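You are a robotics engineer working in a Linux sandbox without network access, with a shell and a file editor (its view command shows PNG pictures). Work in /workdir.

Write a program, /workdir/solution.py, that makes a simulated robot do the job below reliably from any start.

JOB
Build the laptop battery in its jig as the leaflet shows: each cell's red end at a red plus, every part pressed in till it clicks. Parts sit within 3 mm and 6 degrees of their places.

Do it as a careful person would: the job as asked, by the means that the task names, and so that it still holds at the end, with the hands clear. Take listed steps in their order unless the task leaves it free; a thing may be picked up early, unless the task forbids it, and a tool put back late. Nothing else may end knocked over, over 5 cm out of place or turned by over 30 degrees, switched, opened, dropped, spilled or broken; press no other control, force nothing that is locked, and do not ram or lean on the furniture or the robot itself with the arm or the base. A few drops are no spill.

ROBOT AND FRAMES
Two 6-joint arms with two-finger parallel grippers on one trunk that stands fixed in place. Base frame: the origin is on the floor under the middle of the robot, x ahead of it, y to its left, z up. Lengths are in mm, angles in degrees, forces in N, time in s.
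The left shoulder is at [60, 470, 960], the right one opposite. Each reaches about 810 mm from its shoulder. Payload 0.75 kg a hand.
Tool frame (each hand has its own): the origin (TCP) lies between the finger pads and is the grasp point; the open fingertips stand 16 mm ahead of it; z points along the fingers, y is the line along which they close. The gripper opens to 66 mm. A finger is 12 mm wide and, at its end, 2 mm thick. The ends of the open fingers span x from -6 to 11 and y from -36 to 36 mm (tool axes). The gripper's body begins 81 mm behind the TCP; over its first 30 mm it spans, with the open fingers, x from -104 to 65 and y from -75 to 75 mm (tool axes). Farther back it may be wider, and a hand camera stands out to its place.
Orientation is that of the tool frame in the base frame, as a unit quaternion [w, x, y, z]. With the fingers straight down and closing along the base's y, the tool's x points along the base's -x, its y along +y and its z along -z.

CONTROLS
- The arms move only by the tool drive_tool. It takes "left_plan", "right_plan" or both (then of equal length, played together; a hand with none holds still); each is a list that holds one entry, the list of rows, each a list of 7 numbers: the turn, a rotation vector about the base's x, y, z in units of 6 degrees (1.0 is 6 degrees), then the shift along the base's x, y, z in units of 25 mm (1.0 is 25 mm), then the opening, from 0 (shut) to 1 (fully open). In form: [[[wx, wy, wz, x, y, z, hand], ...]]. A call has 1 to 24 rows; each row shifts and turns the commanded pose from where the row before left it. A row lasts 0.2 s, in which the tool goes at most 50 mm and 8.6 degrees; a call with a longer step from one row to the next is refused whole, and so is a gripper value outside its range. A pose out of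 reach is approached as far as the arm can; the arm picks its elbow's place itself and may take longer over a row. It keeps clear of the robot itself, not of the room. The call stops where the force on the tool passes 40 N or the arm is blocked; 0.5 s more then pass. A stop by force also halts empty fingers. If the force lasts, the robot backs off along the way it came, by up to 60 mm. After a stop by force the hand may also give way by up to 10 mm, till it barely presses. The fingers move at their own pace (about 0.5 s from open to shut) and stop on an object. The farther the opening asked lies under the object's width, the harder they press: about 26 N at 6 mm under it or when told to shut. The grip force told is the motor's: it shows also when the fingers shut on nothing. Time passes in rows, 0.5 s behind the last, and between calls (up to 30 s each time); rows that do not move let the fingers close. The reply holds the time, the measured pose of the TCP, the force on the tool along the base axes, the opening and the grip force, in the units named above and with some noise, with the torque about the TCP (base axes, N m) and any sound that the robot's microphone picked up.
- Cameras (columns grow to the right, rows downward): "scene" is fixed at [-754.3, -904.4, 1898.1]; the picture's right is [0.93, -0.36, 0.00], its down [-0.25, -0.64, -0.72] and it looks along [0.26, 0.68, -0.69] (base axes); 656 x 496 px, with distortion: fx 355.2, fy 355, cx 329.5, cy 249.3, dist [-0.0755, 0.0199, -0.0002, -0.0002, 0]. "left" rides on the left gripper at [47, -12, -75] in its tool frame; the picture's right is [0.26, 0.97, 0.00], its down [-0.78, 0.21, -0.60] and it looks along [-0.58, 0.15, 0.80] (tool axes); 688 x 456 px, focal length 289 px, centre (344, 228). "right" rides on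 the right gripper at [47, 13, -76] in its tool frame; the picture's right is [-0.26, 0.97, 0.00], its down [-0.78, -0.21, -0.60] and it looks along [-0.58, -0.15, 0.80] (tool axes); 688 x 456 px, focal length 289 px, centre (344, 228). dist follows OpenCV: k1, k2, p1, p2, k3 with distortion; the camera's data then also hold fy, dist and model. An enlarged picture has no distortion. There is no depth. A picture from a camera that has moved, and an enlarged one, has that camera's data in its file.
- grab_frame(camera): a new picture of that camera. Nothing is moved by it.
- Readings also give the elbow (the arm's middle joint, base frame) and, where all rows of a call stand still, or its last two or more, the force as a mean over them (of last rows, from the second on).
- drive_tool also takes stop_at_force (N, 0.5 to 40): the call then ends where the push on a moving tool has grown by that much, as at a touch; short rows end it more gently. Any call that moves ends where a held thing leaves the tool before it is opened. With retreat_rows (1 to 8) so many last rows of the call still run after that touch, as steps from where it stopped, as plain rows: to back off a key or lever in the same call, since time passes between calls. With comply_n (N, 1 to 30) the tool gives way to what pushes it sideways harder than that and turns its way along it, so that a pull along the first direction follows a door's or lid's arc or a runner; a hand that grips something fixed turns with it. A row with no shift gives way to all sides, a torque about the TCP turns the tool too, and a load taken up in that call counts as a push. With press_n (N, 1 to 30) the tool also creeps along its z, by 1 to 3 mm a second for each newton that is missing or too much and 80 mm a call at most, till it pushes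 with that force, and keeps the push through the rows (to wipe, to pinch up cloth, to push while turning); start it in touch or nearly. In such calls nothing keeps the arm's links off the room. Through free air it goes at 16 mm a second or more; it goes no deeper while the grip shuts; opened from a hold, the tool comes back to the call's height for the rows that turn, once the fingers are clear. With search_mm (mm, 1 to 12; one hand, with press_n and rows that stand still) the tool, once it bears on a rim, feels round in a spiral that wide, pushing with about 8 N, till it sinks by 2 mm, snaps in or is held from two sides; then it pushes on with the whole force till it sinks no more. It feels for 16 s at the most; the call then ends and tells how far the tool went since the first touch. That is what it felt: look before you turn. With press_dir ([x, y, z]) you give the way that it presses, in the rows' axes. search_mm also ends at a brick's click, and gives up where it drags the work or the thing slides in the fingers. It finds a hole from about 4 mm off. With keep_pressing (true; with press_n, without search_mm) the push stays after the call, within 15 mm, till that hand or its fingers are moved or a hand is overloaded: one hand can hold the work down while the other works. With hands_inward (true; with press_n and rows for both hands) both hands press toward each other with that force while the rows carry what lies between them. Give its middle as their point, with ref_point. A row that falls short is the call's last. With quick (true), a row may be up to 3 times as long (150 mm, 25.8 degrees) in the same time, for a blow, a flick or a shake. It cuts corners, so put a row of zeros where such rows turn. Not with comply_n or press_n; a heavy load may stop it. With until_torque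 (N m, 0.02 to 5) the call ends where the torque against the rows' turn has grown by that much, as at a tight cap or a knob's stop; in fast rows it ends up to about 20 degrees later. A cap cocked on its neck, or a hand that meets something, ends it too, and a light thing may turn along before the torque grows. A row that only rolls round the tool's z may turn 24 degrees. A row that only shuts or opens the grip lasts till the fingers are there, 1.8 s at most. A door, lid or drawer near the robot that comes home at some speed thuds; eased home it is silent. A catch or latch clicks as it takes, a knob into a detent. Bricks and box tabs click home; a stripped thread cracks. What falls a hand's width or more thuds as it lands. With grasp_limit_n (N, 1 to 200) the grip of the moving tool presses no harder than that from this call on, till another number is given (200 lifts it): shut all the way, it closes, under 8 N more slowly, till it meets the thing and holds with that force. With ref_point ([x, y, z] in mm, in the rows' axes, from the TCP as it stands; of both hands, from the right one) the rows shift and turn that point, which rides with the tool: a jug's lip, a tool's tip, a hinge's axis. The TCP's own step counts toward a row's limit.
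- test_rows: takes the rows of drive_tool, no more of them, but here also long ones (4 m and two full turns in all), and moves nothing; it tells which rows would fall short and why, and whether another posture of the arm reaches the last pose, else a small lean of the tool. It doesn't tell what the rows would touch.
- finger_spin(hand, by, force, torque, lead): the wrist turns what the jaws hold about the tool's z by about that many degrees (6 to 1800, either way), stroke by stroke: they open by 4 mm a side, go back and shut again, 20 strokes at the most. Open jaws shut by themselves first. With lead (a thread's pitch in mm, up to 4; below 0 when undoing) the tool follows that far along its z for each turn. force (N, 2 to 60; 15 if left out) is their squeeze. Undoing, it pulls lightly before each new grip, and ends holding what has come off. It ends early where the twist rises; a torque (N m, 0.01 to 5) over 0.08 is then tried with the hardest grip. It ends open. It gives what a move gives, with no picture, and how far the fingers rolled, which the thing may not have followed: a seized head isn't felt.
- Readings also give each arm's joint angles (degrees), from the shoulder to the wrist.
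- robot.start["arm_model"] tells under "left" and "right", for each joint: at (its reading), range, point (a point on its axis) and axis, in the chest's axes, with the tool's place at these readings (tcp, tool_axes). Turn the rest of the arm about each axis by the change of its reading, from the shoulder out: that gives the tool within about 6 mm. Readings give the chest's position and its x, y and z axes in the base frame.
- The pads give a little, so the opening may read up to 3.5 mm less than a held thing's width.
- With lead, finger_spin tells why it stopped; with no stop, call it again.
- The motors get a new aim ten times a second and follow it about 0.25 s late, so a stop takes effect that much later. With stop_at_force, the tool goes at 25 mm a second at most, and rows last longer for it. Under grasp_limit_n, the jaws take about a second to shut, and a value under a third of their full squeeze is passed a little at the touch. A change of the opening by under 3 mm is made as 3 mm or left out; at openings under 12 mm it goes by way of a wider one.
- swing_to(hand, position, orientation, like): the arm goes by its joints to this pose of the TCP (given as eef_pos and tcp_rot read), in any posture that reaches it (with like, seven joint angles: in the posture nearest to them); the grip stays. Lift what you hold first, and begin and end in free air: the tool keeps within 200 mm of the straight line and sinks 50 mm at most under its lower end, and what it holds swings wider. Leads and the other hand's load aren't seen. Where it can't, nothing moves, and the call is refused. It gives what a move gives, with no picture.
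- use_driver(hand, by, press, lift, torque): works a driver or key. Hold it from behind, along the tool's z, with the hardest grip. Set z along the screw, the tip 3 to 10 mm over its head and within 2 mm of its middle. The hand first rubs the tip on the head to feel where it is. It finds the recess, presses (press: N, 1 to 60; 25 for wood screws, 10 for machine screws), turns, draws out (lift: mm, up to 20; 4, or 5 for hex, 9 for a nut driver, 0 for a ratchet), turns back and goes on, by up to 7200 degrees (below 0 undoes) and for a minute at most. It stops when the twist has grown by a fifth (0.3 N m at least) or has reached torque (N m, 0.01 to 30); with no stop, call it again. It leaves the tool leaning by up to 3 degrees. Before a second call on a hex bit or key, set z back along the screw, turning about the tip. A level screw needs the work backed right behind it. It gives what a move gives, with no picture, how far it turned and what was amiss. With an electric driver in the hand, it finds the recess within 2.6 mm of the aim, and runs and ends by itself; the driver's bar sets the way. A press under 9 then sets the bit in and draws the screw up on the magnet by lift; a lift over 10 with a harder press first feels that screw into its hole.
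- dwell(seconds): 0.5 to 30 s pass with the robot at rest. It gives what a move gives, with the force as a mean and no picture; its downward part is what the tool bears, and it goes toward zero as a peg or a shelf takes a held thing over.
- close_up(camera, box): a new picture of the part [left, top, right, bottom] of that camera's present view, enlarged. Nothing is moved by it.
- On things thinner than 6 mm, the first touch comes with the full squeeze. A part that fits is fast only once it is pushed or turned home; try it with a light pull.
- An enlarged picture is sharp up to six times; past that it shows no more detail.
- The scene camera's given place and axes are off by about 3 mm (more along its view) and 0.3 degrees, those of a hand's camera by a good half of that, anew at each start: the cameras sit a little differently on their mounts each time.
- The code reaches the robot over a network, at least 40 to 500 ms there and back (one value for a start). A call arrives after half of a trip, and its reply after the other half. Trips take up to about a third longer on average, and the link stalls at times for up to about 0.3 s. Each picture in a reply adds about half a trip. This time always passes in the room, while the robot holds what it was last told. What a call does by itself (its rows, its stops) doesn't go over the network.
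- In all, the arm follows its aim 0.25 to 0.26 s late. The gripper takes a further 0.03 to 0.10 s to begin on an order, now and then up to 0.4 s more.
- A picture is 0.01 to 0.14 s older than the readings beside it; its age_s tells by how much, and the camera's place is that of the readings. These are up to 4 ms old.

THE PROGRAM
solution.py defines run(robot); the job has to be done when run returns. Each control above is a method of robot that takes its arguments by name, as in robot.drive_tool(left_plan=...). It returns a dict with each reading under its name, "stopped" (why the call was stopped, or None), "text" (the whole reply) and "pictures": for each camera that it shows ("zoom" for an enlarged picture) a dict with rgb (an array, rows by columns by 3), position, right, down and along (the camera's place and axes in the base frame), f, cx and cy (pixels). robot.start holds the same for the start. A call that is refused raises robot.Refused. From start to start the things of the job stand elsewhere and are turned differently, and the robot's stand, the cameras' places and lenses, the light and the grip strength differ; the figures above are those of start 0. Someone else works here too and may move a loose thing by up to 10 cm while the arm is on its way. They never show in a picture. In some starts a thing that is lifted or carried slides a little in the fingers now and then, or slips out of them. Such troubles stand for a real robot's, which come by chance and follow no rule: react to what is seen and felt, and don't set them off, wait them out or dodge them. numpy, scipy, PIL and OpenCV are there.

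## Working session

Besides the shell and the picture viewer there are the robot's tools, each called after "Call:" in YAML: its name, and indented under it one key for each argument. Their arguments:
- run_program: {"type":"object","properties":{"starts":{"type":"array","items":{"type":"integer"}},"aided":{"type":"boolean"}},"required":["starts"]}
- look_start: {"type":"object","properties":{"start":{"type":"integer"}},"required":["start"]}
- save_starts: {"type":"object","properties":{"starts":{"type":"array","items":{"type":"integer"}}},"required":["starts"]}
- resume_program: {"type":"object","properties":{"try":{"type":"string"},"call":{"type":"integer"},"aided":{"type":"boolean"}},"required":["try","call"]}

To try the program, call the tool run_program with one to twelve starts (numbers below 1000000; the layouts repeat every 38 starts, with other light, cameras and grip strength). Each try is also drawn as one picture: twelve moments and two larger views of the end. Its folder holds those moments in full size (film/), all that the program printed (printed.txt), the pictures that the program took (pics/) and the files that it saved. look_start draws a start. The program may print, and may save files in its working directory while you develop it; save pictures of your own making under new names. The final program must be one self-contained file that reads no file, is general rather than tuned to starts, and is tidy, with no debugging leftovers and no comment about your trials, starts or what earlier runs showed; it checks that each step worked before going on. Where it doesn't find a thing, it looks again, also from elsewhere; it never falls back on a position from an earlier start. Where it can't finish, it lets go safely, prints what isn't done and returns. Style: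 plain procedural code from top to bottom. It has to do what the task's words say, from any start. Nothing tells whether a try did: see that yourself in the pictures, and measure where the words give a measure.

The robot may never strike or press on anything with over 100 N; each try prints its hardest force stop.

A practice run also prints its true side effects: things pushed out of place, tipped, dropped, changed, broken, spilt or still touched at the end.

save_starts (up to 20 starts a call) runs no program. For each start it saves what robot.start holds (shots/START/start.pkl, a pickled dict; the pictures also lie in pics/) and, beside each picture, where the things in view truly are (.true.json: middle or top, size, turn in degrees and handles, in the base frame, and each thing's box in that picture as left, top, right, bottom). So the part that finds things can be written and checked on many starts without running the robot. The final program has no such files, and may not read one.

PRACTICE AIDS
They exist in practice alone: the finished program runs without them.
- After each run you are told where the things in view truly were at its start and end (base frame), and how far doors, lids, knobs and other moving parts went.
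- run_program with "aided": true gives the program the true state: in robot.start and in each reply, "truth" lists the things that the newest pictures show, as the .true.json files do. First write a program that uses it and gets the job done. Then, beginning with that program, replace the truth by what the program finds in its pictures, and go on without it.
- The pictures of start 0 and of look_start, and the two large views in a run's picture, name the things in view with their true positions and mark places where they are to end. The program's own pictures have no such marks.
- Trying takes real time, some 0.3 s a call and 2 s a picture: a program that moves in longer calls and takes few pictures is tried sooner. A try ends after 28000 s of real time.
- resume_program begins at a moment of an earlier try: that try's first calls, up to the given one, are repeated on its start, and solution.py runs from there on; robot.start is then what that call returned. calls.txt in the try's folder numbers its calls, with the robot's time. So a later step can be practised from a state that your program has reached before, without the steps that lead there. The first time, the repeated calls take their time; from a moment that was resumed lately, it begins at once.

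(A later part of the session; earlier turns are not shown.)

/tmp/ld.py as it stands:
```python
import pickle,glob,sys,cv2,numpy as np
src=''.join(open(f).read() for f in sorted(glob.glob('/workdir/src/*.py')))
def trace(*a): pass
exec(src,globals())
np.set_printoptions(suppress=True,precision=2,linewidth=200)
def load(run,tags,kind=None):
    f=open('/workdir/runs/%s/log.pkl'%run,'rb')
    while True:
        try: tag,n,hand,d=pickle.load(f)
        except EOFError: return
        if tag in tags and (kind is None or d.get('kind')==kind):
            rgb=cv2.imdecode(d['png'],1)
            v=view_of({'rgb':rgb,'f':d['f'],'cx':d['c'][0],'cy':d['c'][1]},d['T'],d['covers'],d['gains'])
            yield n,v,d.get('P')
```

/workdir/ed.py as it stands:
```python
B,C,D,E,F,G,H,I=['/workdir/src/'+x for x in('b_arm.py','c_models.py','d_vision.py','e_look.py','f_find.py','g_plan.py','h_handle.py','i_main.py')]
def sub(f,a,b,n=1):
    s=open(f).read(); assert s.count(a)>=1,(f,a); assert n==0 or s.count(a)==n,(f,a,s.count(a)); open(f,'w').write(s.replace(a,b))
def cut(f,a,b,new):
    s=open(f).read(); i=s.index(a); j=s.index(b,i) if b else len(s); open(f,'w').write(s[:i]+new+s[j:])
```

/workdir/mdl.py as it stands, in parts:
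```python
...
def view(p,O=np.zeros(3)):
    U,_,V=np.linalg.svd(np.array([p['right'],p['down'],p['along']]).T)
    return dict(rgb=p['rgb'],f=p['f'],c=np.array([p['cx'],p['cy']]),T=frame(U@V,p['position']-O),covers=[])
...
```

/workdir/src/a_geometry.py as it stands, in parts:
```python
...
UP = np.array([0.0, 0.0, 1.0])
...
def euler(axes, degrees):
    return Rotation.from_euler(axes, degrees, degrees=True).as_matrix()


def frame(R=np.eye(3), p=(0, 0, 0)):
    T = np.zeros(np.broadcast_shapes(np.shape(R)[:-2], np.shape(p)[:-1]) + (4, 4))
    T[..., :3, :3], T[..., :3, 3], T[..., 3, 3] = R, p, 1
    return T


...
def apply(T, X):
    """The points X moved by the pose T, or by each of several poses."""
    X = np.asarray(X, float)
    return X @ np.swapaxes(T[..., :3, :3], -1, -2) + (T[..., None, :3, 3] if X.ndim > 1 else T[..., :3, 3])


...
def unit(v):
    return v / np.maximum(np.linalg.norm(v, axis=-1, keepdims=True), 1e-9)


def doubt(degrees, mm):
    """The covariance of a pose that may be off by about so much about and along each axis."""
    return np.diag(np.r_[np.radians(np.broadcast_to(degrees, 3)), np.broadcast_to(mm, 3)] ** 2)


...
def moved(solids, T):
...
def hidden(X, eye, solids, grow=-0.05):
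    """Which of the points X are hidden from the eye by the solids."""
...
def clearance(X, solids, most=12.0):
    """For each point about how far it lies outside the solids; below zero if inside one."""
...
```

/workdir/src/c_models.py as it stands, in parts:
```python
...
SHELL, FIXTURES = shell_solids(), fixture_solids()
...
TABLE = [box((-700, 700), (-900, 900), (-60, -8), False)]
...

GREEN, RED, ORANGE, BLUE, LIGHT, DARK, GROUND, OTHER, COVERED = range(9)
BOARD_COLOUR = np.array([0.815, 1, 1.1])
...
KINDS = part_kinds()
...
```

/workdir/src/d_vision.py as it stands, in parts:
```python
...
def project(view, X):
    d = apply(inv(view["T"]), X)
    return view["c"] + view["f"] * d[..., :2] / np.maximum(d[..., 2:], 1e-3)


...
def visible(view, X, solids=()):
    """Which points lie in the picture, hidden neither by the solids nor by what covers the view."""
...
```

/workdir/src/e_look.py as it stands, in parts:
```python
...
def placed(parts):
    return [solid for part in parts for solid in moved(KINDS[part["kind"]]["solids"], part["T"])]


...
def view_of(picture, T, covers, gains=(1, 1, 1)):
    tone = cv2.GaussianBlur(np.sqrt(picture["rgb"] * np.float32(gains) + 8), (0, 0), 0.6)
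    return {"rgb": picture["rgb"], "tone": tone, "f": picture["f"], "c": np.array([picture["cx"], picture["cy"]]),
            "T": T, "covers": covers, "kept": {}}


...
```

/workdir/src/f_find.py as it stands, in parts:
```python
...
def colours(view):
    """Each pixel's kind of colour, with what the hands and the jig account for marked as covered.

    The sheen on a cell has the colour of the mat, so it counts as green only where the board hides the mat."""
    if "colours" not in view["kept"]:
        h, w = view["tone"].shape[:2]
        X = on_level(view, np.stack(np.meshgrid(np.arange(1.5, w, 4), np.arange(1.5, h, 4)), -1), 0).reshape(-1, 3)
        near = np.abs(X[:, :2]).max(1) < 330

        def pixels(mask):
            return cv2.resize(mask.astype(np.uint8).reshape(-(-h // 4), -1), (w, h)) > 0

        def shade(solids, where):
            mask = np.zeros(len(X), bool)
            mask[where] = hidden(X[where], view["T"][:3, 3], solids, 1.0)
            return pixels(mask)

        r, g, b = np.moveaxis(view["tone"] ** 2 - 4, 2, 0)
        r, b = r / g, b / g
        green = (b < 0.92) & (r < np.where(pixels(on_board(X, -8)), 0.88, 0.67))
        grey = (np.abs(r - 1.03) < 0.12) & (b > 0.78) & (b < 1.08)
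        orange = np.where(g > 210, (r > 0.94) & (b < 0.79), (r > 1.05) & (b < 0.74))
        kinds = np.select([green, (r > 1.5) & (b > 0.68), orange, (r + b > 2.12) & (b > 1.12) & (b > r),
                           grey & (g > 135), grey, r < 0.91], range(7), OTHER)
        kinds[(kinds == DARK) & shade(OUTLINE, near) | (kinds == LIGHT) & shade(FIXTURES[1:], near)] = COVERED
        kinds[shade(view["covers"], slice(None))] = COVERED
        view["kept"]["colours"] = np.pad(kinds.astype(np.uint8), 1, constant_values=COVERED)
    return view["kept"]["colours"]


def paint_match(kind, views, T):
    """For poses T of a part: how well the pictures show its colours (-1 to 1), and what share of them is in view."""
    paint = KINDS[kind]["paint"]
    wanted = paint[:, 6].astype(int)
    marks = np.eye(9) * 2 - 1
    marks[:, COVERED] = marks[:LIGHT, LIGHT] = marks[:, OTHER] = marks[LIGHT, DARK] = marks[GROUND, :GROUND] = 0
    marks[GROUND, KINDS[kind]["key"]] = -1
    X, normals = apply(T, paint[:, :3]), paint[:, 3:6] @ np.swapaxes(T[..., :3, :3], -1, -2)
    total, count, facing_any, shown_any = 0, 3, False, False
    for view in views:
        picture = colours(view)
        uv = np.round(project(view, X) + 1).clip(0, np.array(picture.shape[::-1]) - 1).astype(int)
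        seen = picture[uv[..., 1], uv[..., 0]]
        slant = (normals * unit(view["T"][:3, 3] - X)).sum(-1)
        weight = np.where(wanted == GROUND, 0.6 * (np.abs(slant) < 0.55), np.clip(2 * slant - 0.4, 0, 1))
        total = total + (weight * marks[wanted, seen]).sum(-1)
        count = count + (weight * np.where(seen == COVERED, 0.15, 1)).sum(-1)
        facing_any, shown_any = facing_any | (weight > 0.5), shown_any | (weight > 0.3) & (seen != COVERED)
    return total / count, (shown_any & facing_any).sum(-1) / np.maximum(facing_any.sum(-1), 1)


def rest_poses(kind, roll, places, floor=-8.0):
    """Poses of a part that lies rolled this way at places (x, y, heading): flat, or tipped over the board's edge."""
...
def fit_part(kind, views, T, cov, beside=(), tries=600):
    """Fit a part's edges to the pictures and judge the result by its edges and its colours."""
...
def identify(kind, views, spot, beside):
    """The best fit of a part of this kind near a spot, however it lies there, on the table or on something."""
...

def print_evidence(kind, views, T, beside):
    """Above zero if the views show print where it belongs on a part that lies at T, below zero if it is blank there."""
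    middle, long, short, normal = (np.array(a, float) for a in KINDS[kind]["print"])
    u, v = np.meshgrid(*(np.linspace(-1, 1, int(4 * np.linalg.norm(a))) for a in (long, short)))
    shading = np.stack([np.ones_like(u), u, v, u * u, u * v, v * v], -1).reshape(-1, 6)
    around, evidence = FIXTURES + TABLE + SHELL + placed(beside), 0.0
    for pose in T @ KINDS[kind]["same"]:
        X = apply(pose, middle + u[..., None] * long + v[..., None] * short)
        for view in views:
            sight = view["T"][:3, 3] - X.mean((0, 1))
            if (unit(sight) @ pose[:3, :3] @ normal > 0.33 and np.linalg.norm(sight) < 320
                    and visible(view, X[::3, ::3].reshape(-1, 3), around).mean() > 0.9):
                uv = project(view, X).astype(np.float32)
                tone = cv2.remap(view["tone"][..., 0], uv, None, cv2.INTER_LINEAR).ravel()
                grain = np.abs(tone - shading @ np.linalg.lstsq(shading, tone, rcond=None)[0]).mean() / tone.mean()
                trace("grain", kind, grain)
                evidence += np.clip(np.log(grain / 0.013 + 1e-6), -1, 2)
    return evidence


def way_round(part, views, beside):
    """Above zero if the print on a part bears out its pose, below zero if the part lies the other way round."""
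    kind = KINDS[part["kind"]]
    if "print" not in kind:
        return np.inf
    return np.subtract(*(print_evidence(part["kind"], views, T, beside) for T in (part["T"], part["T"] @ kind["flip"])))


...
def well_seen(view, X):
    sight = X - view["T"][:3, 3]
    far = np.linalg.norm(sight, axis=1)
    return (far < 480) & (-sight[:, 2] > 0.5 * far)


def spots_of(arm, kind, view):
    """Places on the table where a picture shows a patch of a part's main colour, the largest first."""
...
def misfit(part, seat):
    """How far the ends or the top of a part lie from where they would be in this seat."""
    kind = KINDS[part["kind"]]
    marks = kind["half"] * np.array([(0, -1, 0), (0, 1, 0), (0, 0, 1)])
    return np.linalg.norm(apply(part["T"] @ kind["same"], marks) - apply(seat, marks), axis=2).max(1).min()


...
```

View /tmp/m.png

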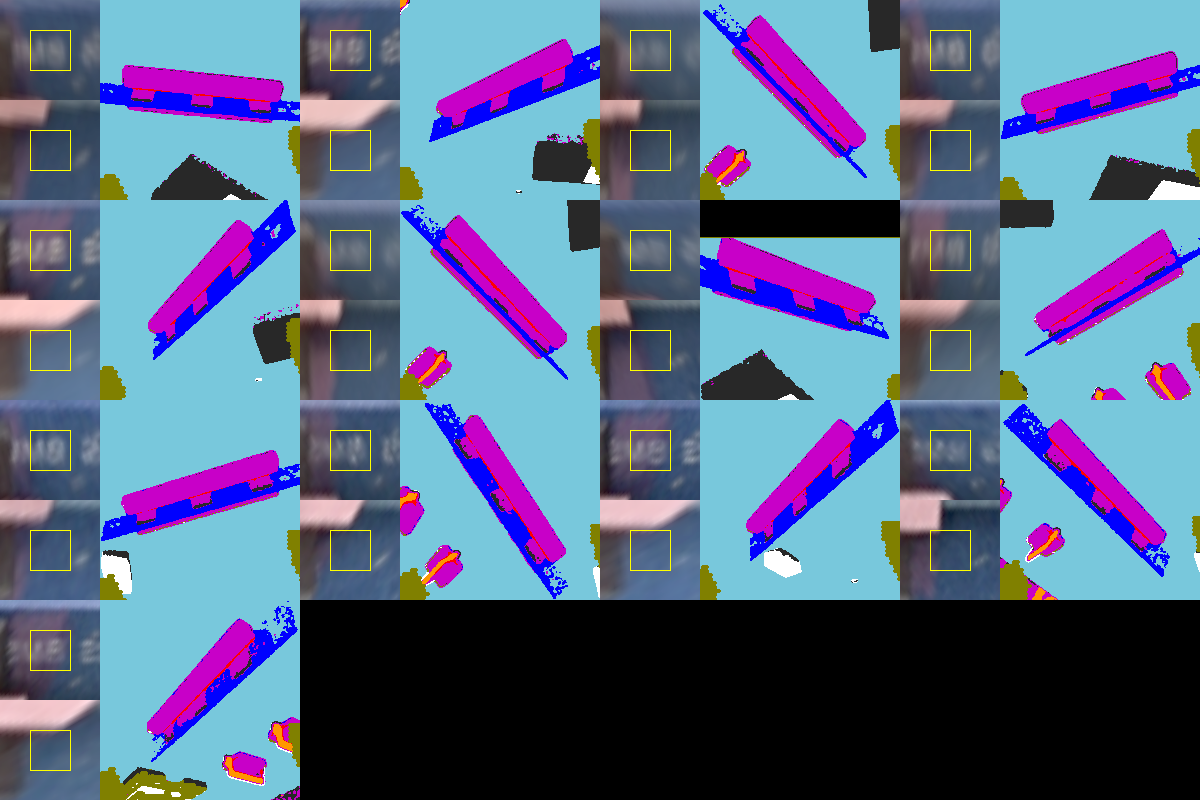

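```bash
cd /workdir && cat > /tmp/v2.py <<'EOF'
exec(open('/tmp/ld.py').read())
D=pickle.load(open('/tmp/prints.pkl','rb'))
import collections
print(collections.Counter((d[3],d[2]) for d in D))
print([type(x) for x in D[0]], D[0][:4], D[0][4].keys())
rows=[]
for d in D:
    run,n,tag,kind,vv,png,gains,P=d
    if kind!='controller': continue
    rgb=cv2.imdecode(png,1)
    v=view_of({'rgb':rgb,'f':vv['f'],'cx':vv['c'][0],'cy':vv['c'][1]},vv['T'],vv['covers'],gains)
    for S in KINDS[kind]['same']:
        pose=P@S
        s=v['T'][:3,3]-pose[:3,3]
        c=unit(s)@pose[:3,:3]@(-1,0,0)
        if c>0.75 and tag=='seen':
            y,z=np.meshgrid(np.linspace(64,-64,768),np.linspace(11,-11,132))
            X=apply(pose,np.stack([y*0-0.8,y,z],-1).reshape(-1,3)).reshape(132,768,3)
            im=cv2.remap(rgb,project(v,X).astype(np.float32),None,cv2.INTER_LINEAR)
            rows.append((np.linalg.norm(s),im))
rows.sort(key=lambda r:r[0])
print(len(rows))
cv2.imwrite('/tmp/m.png',np.vstack([r[1] for r in rows[:6]])[...,::-1])
EOF
python /tmp/v2.py
```

```text
Counter({('connector', 'held'): 177, ('controller', 'held'): 148, ('controller', 'seen'): 101, ('connector', 'seen'): 91, ('lid', 'seen'): 35, ('lid', 'held'): 30})
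[<class 'str'>, <class 'int'>, <class 'str'>, <class 'str'>, <class 'dict'>, <class 'numpy.ndarray'>, <class 'numpy.ndarray'>, <class 'numpy.ndarray'>] ('040_start114', 66, 'seen', 'controller') dict_keys(['f', 'c', 'T', 'covers'])
53
```

View /tmp/m.png

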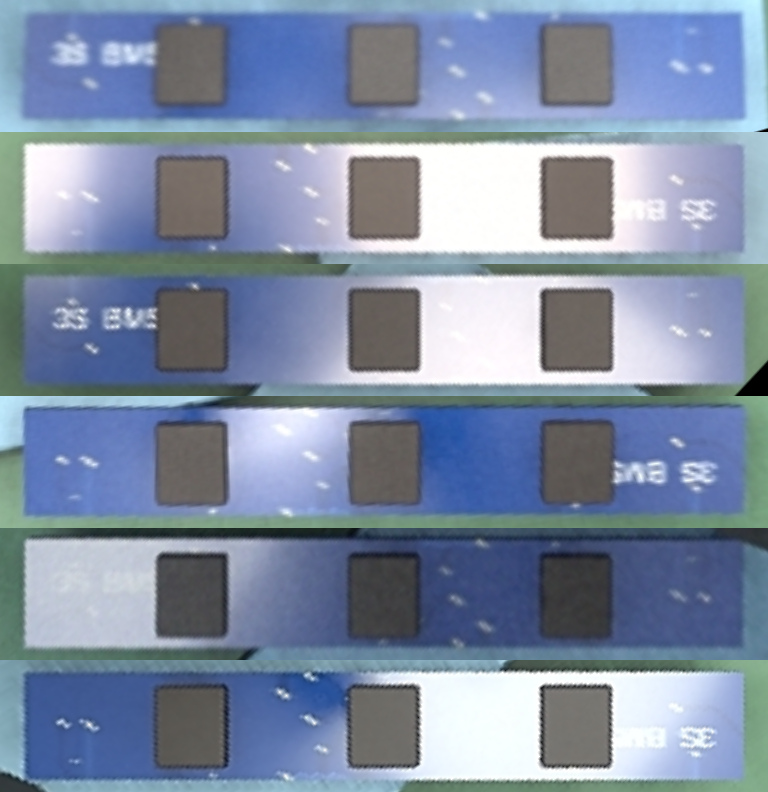

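```bash
cd /workdir && cat > /tmp/v3.py <<'EOF'
exec(open('/tmp/ld.py').read())
D=pickle.load(open('/tmp/prints.pkl','rb'))
items=[]
for d in D:
    run,n,tag,kind,vv,png,gains,P=d
    rgb=cv2.imdecode(png,1)
    v=view_of({'rgb':rgb,'f':vv['f'],'cx':vv['c'][0],'cy':vv['c'][1]},vv['T'],vv['covers'],gains)
    items.append((run,n,tag,kind,v,P))
for run in('046_start31','046_start34'):
    for n,v,P in load(run,['seen'],'controller'):
        if abs(P[1,3]+225)<5: items.append((run,n,'stand','controller',v,P))
def grains(kind,view,T,patch,grow,need,stat):
    middle, long, short, normal = (np.array(a, float) for a in patch)
    u, v = np.meshgrid(*(np.linspace(-1, 1, int(4 * np.linalg.norm(a))) for a in (long, short)))
    shading = np.stack([np.ones_like(u), u, v, u * u, u * v, v * v], -1).reshape(-1, 6)
    out=[]
    for pose in T @ KINDS[kind]["same"]:
        X = apply(pose, middle + u[..., None] * long + v[..., None] * short).reshape(-1,3)
        sight = view["T"][:3, 3] - X.mean(0)
        if unit(sight) @ pose[:3, :3] @ normal > 0.33 and np.linalg.norm(sight) < 320:
            ok=visible(view,X,FIXTURES+TABLE+SHELL)
            if grow: ok&=~hidden(X,view['T'][:3,3],FIXTURES[1:]+view['covers'],grow)
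            if ok.mean()>need:
                uv = project(view, X[ok]).astype(np.float32)[None]
                tone = cv2.remap(view["tone"][..., 0], uv, None, cv2.INTER_LINEAR).ravel()
                S=shading[ok]
                r=np.abs(tone - S @ np.linalg.lstsq(S, tone, rcond=None)[0])
                out.append(stat(r)/tone.mean())
    return out
ev=lambda g,ref=0.013: sum(np.clip(np.log(x/ref+1e-6),-1,2) for x in g)
k=KINDS['controller']
variants={'old':(k['print'],0,0.9,np.mean),
 'grow1.5':(k['print'],1.5,0.6,np.mean),
 'grow1.8':(k['print'],1.8,0.6,np.mean),
 'median':(k['print'],0,0.9,lambda r:np.median(r)*1.2),
 'shift':(((-0.8,45.5,2),(0,3.2,0),(0,0,2.6),(-1,0,0)),0,0.9,np.mean),
 'shift+grow':(((-0.8,45.5,2),(0,3.2,0),(0,0,2.6),(-1,0,0)),1.5,0.6,np.mean),
 'shift+grow+med':(((-0.8,45.5,2),(0,3.2,0),(0,0,2.6),(-1,0,0)),1.5,0.6,lambda r:np.median(r)*1.2),
 'shift1.5+grow':(((-0.8,45.3,1.6),(0,3.2,0),(0,0,2.8),(-1,0,0)),1.8,0.6,np.mean),
}
C=[it for it in items if it[3]=='controller']
res={}
for name,var in variants.items():
    res[name]=np.array([[ev(grains('controller',v,T,*var)) for T in (P,P@k['flip'])] for run,n,tag,kind,v,P in C])
d={n:r[:,0]-r[:,1] for n,r in res.items()}
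stand=np.array([it[2]=='stand' for it in C]); held=np.array([it[2]=='held' for it in C])
sign=np.sign(sum(d.values())); sign[stand]=[1 if it[5][2,2]>0 else -1 for it in C if it[2]=='stand']
for n in d:
    m=d[n]*sign
    print('%-16s'%n,'stand',np.round(m[stand],1))
    for nm,sel in(('seen',~stand&~held),('held',held)):
        x=m[sel]; print('      ',nm,'zero',(x==0).sum(),'pct',np.round(np.percentile(x[x!=0],[0,2,10,25,50]),2))
EOF
python /tmp/v3.py
```

```text
old              stand [-0.1 -0.3  0.6  0.9 -0.  -0.1 -0.1  1.3  0.8  0.3 -0.4 -0.7 -0.5]
       seen zero 28 pct [-0.66 -0.59 -0.13  0.77  1.54]
       held zero 97 pct [0.68 0.7  1.   1.63 2.33]
grow1.5          stand [ 0.9  2.1  0.5  1.6  2.2 -0.1  0.4  1.6  1.6  1.4  1.5  0.4  0.9]
       seen zero 28 pct [-0.62 -0.48  0.39  0.93  1.73]
       held zero 97 pct [0.68 0.7  1.   2.   2.44]
grow1.8          stand [ 0.9  1.3  0.5  1.6  1.2 -0.1  0.4  2.1  1.8  1.6  1.   0.4  1.1]
       seen zero 28 pct [-0.62 -0.48  0.42  1.02  1.73]
       held zero 97 pct [0.68 0.7  1.   2.   2.44]
median           stand [ 0.1 -0.1  0.7  1.1  0.  -0.1  0.1  1.2  0.9  0.4 -0.3 -0.4 -0.5]
       seen zero 28 pct [-0.62 -0.56 -0.06  0.78  1.73]
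       held zero 97 pct [0.77 0.85 1.   1.72 2.32]
shift            stand [ 0.   0.1  0.4  1.1  0.3  0.3 -0.   1.8  0.8  1.   0.3 -0.   0.1]
       seen zero 28 pct [-1.01 -0.53  0.04  0.45  0.97]
       held zero 96 pct [-0.68 -0.48  0.69  1.28  1.59]
shift+grow       stand [ 1.5  1.8  0.4  1.1  2.2  0.3 -0.   2.2  1.   1.3  1.3  0.5  1.4]
       seen zero 28 pct [-1.01 -0.53  0.12  0.61  1.06]
       held zero 96 pct [-0.68 -0.48  0.72  1.35  1.91]
shift+grow+med   stand [1.6 2.  0.5 1.1 2.5 0.4 0.1 2.3 1.2 1.5 1.4 0.7 1.5]
       seen zero 28 pct [-0.92 -0.37  0.3   0.78  1.25]
       held zero 96 pct [-0.64 -0.24  0.87  1.41  2.  ]
shift1.5+grow    stand [1.5 1.9 0.5 1.2 2.2 0.4 0.1 2.3 1.2 1.3 1.4 0.5 1.3]
       seen zero 28 pct [-0.73 -0.39  0.29  0.71  1.17]
       held zero 96 pct [-0.46 -0.29  0.95  1.55  2.04]
```

```bash
cd /workdir && cat >> /tmp/v3.py <<'EOF'
print()
r=res['grow1.5']; m=d['grow1.5']*sign
for it,a,b in zip(C,r,m):
    if b!=0 and b<0.8: print(it[:3],np.round(a,2),round(b,2),it[5][:3,3],'zaxis',it[5][:3,2], 'dist',np.linalg.norm(it[4]['T'][:3,3]-it[5][:3,3]).round())
for kind in('connector','lid'):
    k=KINDS[kind]; C2=[it for it in items if it[3]==kind]
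    for name,var in (('old',(k['print'],0,0.9,np.mean)),('grow',(k['print'],1.6,0.6,np.mean)),('grow.7',(k['print'],1.6,0.7,np.mean))):
        rr=np.array([[ev(grains(kind,v,T,*var)) for T in (P,P@k['flip'])] for run,n,tag,_,v,P in C2])
        x=rr[:,0]-rr[:,1]
        if name=='old': x0=x
        print(kind,name,'zero',(x==0).sum(),'pct',np.round(np.percentile(np.abs(x[x!=0]),[0,2,10,25,50]),2),'changed sign',[(C2[i][:3],x0[i].round(1),x[i].round(1)) for i in np.flatnonzero((np.sign(x)!=np.sign(x0)))][:12])
EOF
python /tmp/v3.py | tail -n +25
```

```text
('040_start126', 142, 'seen') [0.   0.76] 0.76 [21.94 -0.03 12.15] zaxis [0. 0. 1.] dist 170.0
('040_start129', 134, 'seen') [0.   0.17] 0.17 [21.85  0.26 12.1 ] zaxis [0. 0. 1.] dist 171.0
('040_start130', 89, 'held') [0.  0.7] 0.7 [ -49.56 -158.64   65.3 ] zaxis [-0.42  0.19  0.89] dist 96.0
('040_start132', 77, 'held') [ 0.   -0.75] 0.75 [-143.3  -108.2    62.75] zaxis [0.25 0.41 0.88] dist 98.0
('040_start133', 51, 'seen') [ 0.39 -0.26] 0.65 [ 114.98 -195.97    1.95] zaxis [-0.99  0.17 -0.01] dist 174.0
('040_start133', 115, 'seen') [0.   0.78] 0.78 [21.99  0.01 12.01] zaxis [0. 0. 1.] dist 170.0
('042_start24', 70, 'seen') [-0.93 -0.7 ] 0.24 [-95.9   -9.     2.53] zaxis [-0.65  0.76  0.  ] dist 168.0
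('044_start59', 128, 'seen') [0.   0.79] 0.79 [21.91  0.1  12.11] zaxis [0. 0. 1.] dist 172.0
('044_start61', 123, 'seen') [0.   0.36] 0.36 [22.   -0.05 12.08] zaxis [ 0. -0.  1.] dist 168.0
('044_start62', 52, 'seen') [-1.   -0.38] -0.62 [-96.03  -8.98   2.78] zaxis [ 0.65 -0.76 -0.01] dist 168.0
('044_start62', 55, 'seen') [-0.61 -1.  ] -0.39 [-95.95  -8.95   2.75] zaxis [-0.65  0.76  0.01] dist 171.0
('044_start65', 45, 'seen') [-0.3  -0.85] -0.56 [ 104.12 -272.86    2.6 ] zaxis [-0.99 -0.16 -0.04] dist 170.0
('046_start31', 65, 'seen') [0.79 0.28] 0.51 [  44.83 -225.07    8.8 ] zaxis [ 0.04 -0.    1.  ] dist 172.0
('046_start31', 125, 'seen') [0.74 0.87] -0.13 [  44.82 -224.97    8.69] zaxis [ 0.04 -0.    1.  ] dist 171.0
('046_start31', 129, 'seen') [0.9  0.51] 0.39 [  44.8  -224.89    8.71] zaxis [ 0.04 -0.    1.  ] dist 170.0
('046_start33', 74, 'held') [ 0.   -0.68] 0.68 [  14.49 -200.36   33.83] zaxis [ 0.98 -0.18  0.04] dist 96.0
('046_start34', 48, 'seen') [1.14 0.74] 0.39 [  45.08 -224.96    8.68] zaxis [0.01 0.   1.  ] dist 175.0
('046_start31', 65, 'stand') [0.79 0.28] 0.51 [  44.83 -225.07    8.8 ] zaxis [ 0.04 -0.    1.  ] dist 172.0
('046_start31', 125, 'stand') [0.74 0.87] -0.13 [  44.82 -224.97    8.69] zaxis [ 0.04 -0.    1.  ] dist 171.0
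('046_start31', 129, 'stand') [0.9  0.51] 0.39 [  44.8  -224.89    8.71] zaxis [ 0.04 -0.    1.  ] dist 170.0
('046_start34', 48, 'stand') [1.14 0.74] 0.39 [  45.08 -224.96    8.68] zaxis [0.01 0.   1.  ] dist 175.0
connector old zero 56 pct [0.23 0.93 1.44 2.   4.  ] changed sign []
connector grow zero 56 pct [0.23 0.93 1.44 2.   4.  ] changed sign []
connector grow.7 zero 56 pct [0.23 0.93 1.44 2.   4.  ] changed sign []
lid old zero 3 pct [0.06 0.12 0.28 0.54 1.61] changed sign []
lid grow zero 3 pct [0.06 0.12 0.28 0.54 1.61] changed sign []
lid grow.7 zero 3 pct [0.06 0.12 0.28 0.54 1.61] changed sign []
```

```bash
cd /workdir && cat > /tmp/e1.py <<'EOF'
from ed import *
cut(F,'def print_evidence','def way_round','''def print_evidence(kind, views, T, beside):
    """Above zero if the views show print where it belongs on a part that lies at T, below zero if it is blank there.

    What lies close to the outline of another thing is left out, as that outline would pass for print."""
    middle, long, short, normal = (np.array(a, float) for a in KINDS[kind]["print"])
    u, v = (a.ravel() for a in np.meshgrid(*(np.linspace(-1, 1, int(4 * np.linalg.norm(a))) for a in (long, short))))
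    shading = np.stack([np.ones_like(u), u, v, u * u, u * v, v * v], -1)
    around, evidence = FIXTURES[1:] + SHELL + placed(beside), 0.0
    for pose, view in itertools.product(T @ KINDS[kind]["same"], views):
        X, eye = apply(pose, middle + np.outer(u, long) + np.outer(v, short)), view["T"][:3, 3]
        sight = eye - X.mean(0)
        if unit(sight) @ pose[:3, :3] @ normal < 0.33 or np.linalg.norm(sight) > 320:
            continue
        free = visible(view, X) & ~hidden(X, eye, around + view["covers"], 1.6)
        if free.mean() > 0.6:
            uv = project(view, X[None, free]).astype(np.float32)
            tone = cv2.remap(view["tone"][..., 0], uv, None, cv2.INTER_LINEAR).ravel()
            smooth = shading[free] @ np.linalg.lstsq(shading[free], tone, rcond=None)[0]
            evidence += np.clip(np.log(np.abs(tone - smooth).mean() / tone.mean() / 0.013 + 1e-6), -1, 2)
    return evidence


''')
EOF
PYTHONPATH=/workdir python /tmp/e1.py
cat > /tmp/v4.py <<'EOF'
exec(open('/tmp/ld.py').read())
import copy
D=pickle.load(open('/tmp/prints.pkl','rb'))
items=[]
for d in D:
    run,n,tag,kind,vv,png,gains,P=d
    if kind!='controller': continue
    rgb=cv2.imdecode(png,1)
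    v=view_of({'rgb':rgb,'f':vv['f'],'cx':vv['c'][0],'cy':vv['c'][1]},vv['T'],vv['covers'],gains)
    if tag=='seen' and abs(P[1,3]+225)<5 and P[2,3]>7: tag='stand'
    elif tag=='seen' and abs(P[0,3]-21.4)<3 and abs(P[1,3])<3: tag='seated'
    items.append((run,n,tag,kind,v,P))
for it in items:
    if it[2] in('seated','stand'): print(it[:3],round(way_round({'kind':'controller','T':it[5]},[it[4]],[])*np.sign(it[5][2,2]),1),end=' ') if 0 else None
print('seated',[round(way_round({'kind':'controller','T':it[5]},[it[4]],[])*np.sign(it[5][2,2]),1) for it in items if it[2]=='seated'])
print('stand',[round(way_round({'kind':'controller','T':it[5]},[it[4]],[])*np.sign(it[5][2,2]),1) for it in items if it[2]=='stand'])
k=KINDS['controller']; old=k['paint'].copy()
# class seen at each group of dots
names='GREEN RED ORANGE BLUE LIGHT DARK GROUND OTHER COVERED'.split()
for tag in('stand','seen','seated','held'):
    H={}
    for run,n,t,kind,v,P in items:
        if t!=tag: continue
        X=apply(P,old[:,:3]); N=old[:,3:6]@P[:3,:3].T; pic=colours(v)
        uv=np.round(project(v,X)+1).clip(0,np.array(pic.shape[::-1])-1).astype(int); s=pic[uv[:,1],uv[:,0]]
        sl=(N*unit(v['T'][:3,3]-X)).sum(1); w=np.where(old[:,6]==GROUND,0.6*(np.abs(sl)<0.55),np.clip(2*sl-0.4,0,1))
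        for p,ss,ww in zip(old,s,w):
            g='halo' if p[6]==GROUND else 'chip' if p[6]==DARK else 'edge' if p[5] else 'face'
            H.setdefault(g,np.zeros(9))[ss]+=ww
    m=sum(t==tag for _,_,t,*_ in items)
    print(tag,m)
    for g,h in H.items(): print('   ',g,{nm:round(x/m,1) for nm,x in zip(names,h) if x/m>0.05})
EOF
python /tmp/v4.py
```

```text
seated [np.float64(0.0), np.float64(0.0), np.float64(0.0), np.float64(0.0), np.float64(0.0), np.float64(0.0), np.float64(0.0), np.float64(0.0), np.float64(0.0), np.float64(0.0), np.float64(0.0), np.float64(0.0), np.float64(0.0), np.float64(0.0), np.float64(0.0), np.float64(0.0), np.float64(0.0), np.float64(0.0), np.float64(0.0), np.float64(0.0), np.float64(1.2), np.float64(0.0), np.float64(0.0), np.float64(0.0), np.float64(0.0), np.float64(0.0), np.float64(0.0), np.float64(0.0), np.float64(0.0), np.float64(0.0), np.float64(0.0), np.float64(0.0), np.float64(0.0)]
stand [np.float64(0.9), np.float64(1.3), np.float64(0.5), np.float64(1.6), np.float64(1.2), np.float64(-0.1), np.float64(0.4), np.float64(1.8), np.float64(1.8), np.float64(1.5), np.float64(1.0), np.float64(0.4), np.float64(0.9)]
stand 13
    edge {'BLUE': np.float64(5.1), 'GROUND': np.float64(0.3)}
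    face {'RED': np.float64(0.3), 'BLUE': np.float64(6.5), 'GROUND': np.float64(1.1), 'OTHER': np.float64(2.9)}
    chip {'RED': np.float64(1.9), 'DARK': np.float64(0.2), 'OTHER': np.float64(6.0)}
    halo {'BLUE': np.float64(0.2), 'GROUND': np.float64(3.3), 'OTHER': np.float64(1.1), 'COVERED': np.float64(0.1)}
seen 55
    edge {'BLUE': np.float64(0.5), 'GROUND': np.float64(0.2)}
    face {'BLUE': np.float64(13.0), 'LIGHT': np.float64(1.8), 'GROUND': np.float64(0.1), 'OTHER': np.float64(0.6), 'COVERED': np.float64(0.2)}
    chip {'LIGHT': np.float64(0.1), 'DARK': np.float64(11.4), 'COVERED': np.float64(0.2)}
    halo {'GROUND': np.float64(6.4), 'COVERED': np.float64(0.2)}
seated 33
    edge {'BLUE': np.float64(6.0)}
    face {'BLUE': np.float64(1.2)}
    chip {'COVERED': np.float64(0.8)}
    halo {'LIGHT': np.float64(0.2), 'GROUND': np.float64(1.2), 'COVERED': np.float64(5.7)}
held 148
    edge {'BLUE': np.float64(1.6), 'COVERED': np.float64(2.2)}
    face {'BLUE': np.float64(4.5), 'LIGHT': np.float64(0.2), 'OTHER': np.float64(0.1), 'COVERED': np.float64(0.8)}
    chip {'DARK': np.float64(3.9), 'COVERED': np.float64(0.3)}
    halo {'LIGHT': np.float64(0.4), 'DARK': np.float64(0.1), 'GROUND': np.float64(1.2), 'OTHER': np.float64(0.1), 'COVERED': np.float64(4.3)}
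```

```bash
cd /workdir && cat > /tmp/e2.py <<'EOF'
from ed import *
sub(C,'GREEN, RED, ORANGE, BLUE, LIGHT, DARK, GROUND, OTHER, COVERED = range(9)','GREEN, RED, ORANGE, BLUE, LIGHT, DARK, GROUND, OTHER, HOLDER, COVERED = range(10)')
sub(F,'''        def shade(solids, where):
            mask = np.zeros(len(X), bool)
            mask[where] = hidden(X[where], view["T"][:3, 3], solids, 1.0)
''','''        def shade(solids, where, grow=1.0):
            mask = np.zeros(len(X), bool)
            mask[where] = hidden(X[where], view["T"][:3, 3], solids, grow)
''')
sub(F,'''        kinds[shade(view["covers"], slice(None))] = COVERED
''','''        kinds[(kinds == OTHER) & shade(FIXTURES[1:], near, 4.0)] = HOLDER
        kinds[shade(view["covers"], slice(None))] = COVERED
''')
sub(F,'''    marks = np.eye(9) * 2 - 1
    marks[:, COVERED] = marks[:LIGHT, LIGHT] = marks[:, OTHER] = marks[LIGHT, DARK] = marks[GROUND, :GROUND] = 0
''','''    marks = np.eye(COVERED + 1) * 2 - 1
    marks[:, OTHER:] = marks[:LIGHT, LIGHT] = marks[LIGHT, DARK] = marks[DARK, RED] = marks[GROUND, :GROUND] = 0
''')
sub(F,'np.where(seen == COVERED, 0.15, 1)','np.where(seen >= HOLDER, 0.15, 1)')
EOF
PYTHONPATH=/workdir python /tmp/e2.py
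cat > /tmp/v5.py <<'EOF'
exec(open('/tmp/ld.py').read())
T=frame(p=(45,-225,9))
arm={'errors':np.zeros(18),'base':frame(p=(-420,0,-748))}
for run in('046_start31','046_start34'):
    for n,v,P in load(run,['seen','search']):
        if n>135: break
        if visible(v,T[None,:3,3])[0] and well_seen(v,T[None,:3,3])[0]:
            sp=[s for s in spots_of(arm,'controller',v)]
            near=[s for s in sp if np.linalg.norm(s[:2]-T[:2,3])<65]
            out=''
            for s in near[:2]:
                f=identify('controller',[v],s,[])
                out+=' | %s -> %s'%(s[:2].round(),f and '%s sh %.2f p %.2f/%.2f %s'%(f['T'][:3,3].round(),f['share'],f['paint'],f['shown'],f['good']))
            s=v['T'][:3,3]-T[:3,3]
            print(run[-2:],n,'d %.0f slant %.2f'%(np.linalg.norm(s),abs(unit(s)[0])),np.round(paint_match('controller',[v],T),2),len(sp),out)
EOF
python /tmp/v5.py
```

```text
31 41 d 202 slant 0.21 [0.76 1.  ] 1  | [  47. -226.] -> [  45. -225.    9.] sh 0.67 p 0.76/1.00 True
31 43 d 338 slant 0.50 [0.53 0.67] 1  | [  50. -249.] -> [  45. -197.    2.] sh 1.00 p 0.38/0.41 False
31 57 d 276 slant 0.30 [0.58 0.72] 1  | [  48. -233.] -> [  45. -225.    8.] sh 0.91 p 0.55/0.72 True
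31 59 d 172 slant 0.54 [0.66 1.  ] 1  | [  49. -228.] -> [  49. -226.    3.] sh 0.53 p 0.41/1.00 False
31 62 d 169 slant 0.59 [0.54 1.  ] 1  | [  50. -207.] -> [  52. -232.    2.] sh 0.68 p 0.42/1.00 True
31 65 d 172 slant 0.47 [0.37 1.  ] 1  | [  40. -211.] -> [  40. -226.    4.] sh 0.58 p -0.13/1.00 False
31 67 d 267 slant 0.06 [0.62 1.  ] 1  | [  45. -218.] -> [  44. -224.    9.] sh 0.88 p 0.48/1.00 True
31 69 d 273 slant 0.09 [0.48 1.  ] 1  | [  45. -224.] -> [  45. -225.    9.] sh 0.71 p 0.48/1.00 True
31 71 d 274 slant 0.25 [0.37 0.89] 1  | [  43. -200.] -> [  -4. -240.    3.] sh 0.58 p 0.20/0.25 False
31 75 d 301 slant 0.29 [0.29 0.81] 2  | [  42. -247.] -> [  36. -164.    9.] sh 0.00 p 0.49/0.39 False | [  42. -191.] -> [  -1. -156.    2.] sh 0.44 p 0.07/0.28 False
31 77 d 291 slant 0.15 [0.59 1.  ] 1  | [  44. -222.] -> [  45. -225.    9.] sh 0.73 p 0.59/1.00 True
31 79 d 284 slant 0.31 [0.4  0.62] 1  | [  41. -241.] -> [  46. -214.    3.] sh 0.63 p 0.25/0.65 False
31 91 d 336 slant 0.43 [0.54 0.95] 1  | [  50. -223.] -> [ 14. -89.  11.] sh 0.29 p 0.14/0.25 False
31 93 d 357 slant 0.46 [0.64 1.  ] 1  | [  51. -223.] -> [  44. -233.    4.] sh 0.75 p 0.37/1.00 False
31 95 d 359 slant 0.62 [0.2 0.5] 1  | [  51. -260.] -> [ 200. -340.    5.] sh 0.05 p 0.38/0.80 False
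31 115 d 182 slant 0.10 [0.75 0.94] 1  | [  47. -219.] -> [  44. -207.    7.] sh 0.70 p 0.52/0.78 True
31 117 d 190 slant 0.24 [0.58 0.89] 1  | [  47. -244.] -> [  45. -225.    9.] sh 0.74 p 0.56/0.89 True
31 119 d 173 slant 0.53 [0.68 1.  ] 1  | [  49. -221.] -> [  44. -225.    7.] sh 0.72 p 0.47/1.00 True
31 122 d 172 slant 0.52 [0.56 1.  ] 1  | [  50. -202.] -> [  50. -231.    2.] sh 0.65 p 0.22/1.00 False
31 125 d 170 slant 0.48 [0.41 1.  ] 1  | [  40. -208.] -> [  40. -225.    3.] sh 0.61 p -0.27/1.00 False
31 129 d 170 slant 0.51 [0.65 1.  ] 1  | [  49. -243.] -> [195. -18.   8.] sh 0.01 p 0.71/1.00 False
31 132 d 170 slant 0.41 [0.4 1. ] 1  | [  39. -241.] -> [-96.  31.  13.] sh 0.84 p 0.28/0.25 False
34 29 d 349 slant 0.32 [0.66 0.88] 1  | [  49. -223.] -> [  45. -250.   11.] sh 0.75 p 0.42/0.67 True
34 39 d 172 slant 0.52 [0.73 1.  ] 1  | [  49. -222.] -> [ 385. -388.    2.] sh 0.02 p 0.55/1.00 False
34 42 d 168 slant 0.59 [0.57 1.  ] 1  | [  40. -217.] -> [-104.  -73.    9.] sh 0.46 p 0.57/1.00 False
34 45 d 171 slant 0.54 [0.42 1.  ] 1  | [  50. -203.] -> [ 216. -341.    6.] sh 0.02 p 0.74/1.00 False
34 48 d 175 slant 0.72 [0.35 1.  ] 1  | [  39. -209.] -> [  38. -225.    2.] sh 0.83 p 0.47/1.00 True
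34 52 d 170 slant 0.52 [0.34 1.  ] 1  | [  38. -246.] -> [-72. -88.  13.] sh 0.31 p 0.67/1.00 False
```

```bash
cd /workdir && nproc && cat > /tmp/v6.py <<'EOF'
import os; os.environ['OMP_NUM_THREADS']=os.environ['OPENBLAS_NUM_THREADS']='1'
exec(open('/tmp/ld.py').read())
cv2.setNumThreads(1)
from multiprocessing import Pool
old_rough=rough_pose
def new_rough(kind, views, spot, roll, floor):
    rng, half = np.random.default_rng(0), KINDS[kind]["half"]
    reach, wide = 0.6 * half[1] + 4, max(half[0], half[2]) + 6
    headings = rng.uniform(0, 360, (1500, 1))
    places = np.r_[spot[:2], 0] + headings * UP + (euler("Z", headings) @ (rng.uniform(-1, 1, (1500, 3, 1)) * [[wide], [half[1]], [0]]))[..., 0]
    for share in (0.25, 0.12, 0.06, 0.04, 0):
        T = rest_poses(kind, roll, places, floor)
        score = paint_match(kind, views, T)[0] - (np.linalg.norm(places[:, :2] - spot[:2], axis=1) > half[1] + 20)
        order = np.argsort(-score)
        best = places[order[:12]]
        places = best[rng.integers(len(best), size=500)]
        slides = rng.normal(size=(500, 1)) * reach * (rng.random((500, 1)) < 0.4)
        places = places + euler("Z", places[:, 2:])[:, :, 1] * slides + np.outer(rng.random(500) < 0.2, (0, 0, 180))
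        places = np.vstack([best, places + rng.normal(size=(500, 3)) * share * (reach, reach, 120 * share ** 0.3)])
    return score[order[0]], T[order[0]]
def new2_rough(kind, views, spot, roll, floor):
    rng, half = np.random.default_rng(0), KINDS[kind]["half"]
    size = np.array([max(half[0], half[2]) + 4, half[1], 0])
    best = np.array([(*spot[:2], 0)])
    for share, tries in ((0.6, 1500), (0.25, 500), (0.12, 500), (0.06, 500), (0.04, 500)):
        places = best[rng.integers(len(best), size=tries)]
        places[:, 2] += rng.normal(size=tries) * 500 * share ** 1.5 + 180 * (rng.random(tries) < 0.2)
        steps = rng.normal(size=(tries, 3)) * size * (share, 1, 1)
        steps[:, 1] *= np.where(rng.random(tries) < 0.4, 0.6, share)
        places = np.vstack([best, places + (euler("Z", places[:, 2:]) @ steps[..., None])[..., 0]])
        T = rest_poses(kind, roll, places, floor)
        score = paint_match(kind, views, T)[0] - (np.linalg.norm(places[:, :2] - spot[:2], axis=1) > half[1] + 20)
        order = np.argsort(-score)
        best = places[order[:12]]
    return score[order[0]], T[order[0]]
VAR={'old':old_rough,'new':new_rough,'new2':new2_rough}
arm={'errors':np.zeros(18),'base':frame(p=(-420,0,-748))}
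def job(run):
    global rough_pose
    f=open('/workdir/runs/%s/log.pkl'%run,'rb'); L=[]
    while True:
        try: L.append(pickle.load(f))
        except EOFError: break
    truth=[]
    for tag,n,hand,d in L:
        if tag=='pick' and not any(np.linalg.norm(d['P'][:3,3]-P[:3,3])<20 for _,P,_ in truth): truth.append((d['kind'],d['P'],n))
    out=[]; per={}
    for tag,n,hand,d in L:
        if tag not in('search','seen'): continue
        v=None
        for j,(kind,P,m) in enumerate(truth):
            if n>=m or per.get(j,0)>=(6 if kind!='cell' else 1): continue
            v=v or view_of({'rgb':cv2.imdecode(d['png'],1),'f':d['f'],'cx':d['c'][0],'cy':d['c'][1]},d['T'],d['covers'],d['gains'])
            if not (visible(v,P[None,:3,3])[0] and well_seen(v,P[None,:3,3])[0]): continue
            if fit_part(kind,[v],P,doubt(1,1),(),0)['share']<0.55: continue
            sp=[s for s in spots_of(arm,kind,v) if clearance(s[None],moved(KINDS[kind]['solids'],P))[0]<8]
            if not sp: continue
            per[j]=per.get(j,0)+1; r={}
            for name,fn in VAR.items():
                rough_pose=fn
                g=identify(kind,[v],sp[0],[])
                e=misfit({'kind':kind,'T':g['T']},P) if g else 99
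                if g and 'flip' in KINDS[kind]: e=min(e,misfit({'kind':kind,'T':g['T']@KINDS[kind]['flip']},P))
                r[name]=(e,bool(g and g['good']))
            out.append((kind+('S' if kind=='controller' and P[2,3]>7 else ''),r))
    return out
runs=[os.path.basename(p) for p in glob.glob('/workdir/runs/04[046]_start*') if os.path.exists(p+'/log.pkl')]
with Pool(os.cpu_count()) as p: R=sum(p.map(job,runs,1),[])
for kind in sorted({k for k,_ in R}):
    X=[r for k,r in R if k==kind]
    print(kind,len(X),{n:(sum(r[n][0]<4 for r in X),sum(r[n][0]>=4 and r[n][1] for r in X)) for n in VAR})
EOF
time python /tmp/v6.py 2>&1 | sed 's/np.int64//g'
```

```text
2
cell 157 {'old': ((135), (21)), 'new': ((149), (7)), 'new2': ((147), (9))}
connector 114 {'old': ((107), (1)), 'new': ((103), (2)), 'new2': ((106), (1))}
controller 92 {'old': ((82), (1)), 'new': ((89), (1)), 'new2': ((91), (0))}
controllerS 14 {'old': ((2), (3)), 'new': ((8), (0)), 'new2': ((11), (1))}
lid 135 {'old': ((101), (23)), 'new': ((108), (25)), 'new2': ((109), (23))}
plate 269 {'old': ((226), (30)), 'new': ((240), (18)), 'new2': ((236), (21))}
real	4m34.938s
user	8m58.265s
sys	0m2.542s
```

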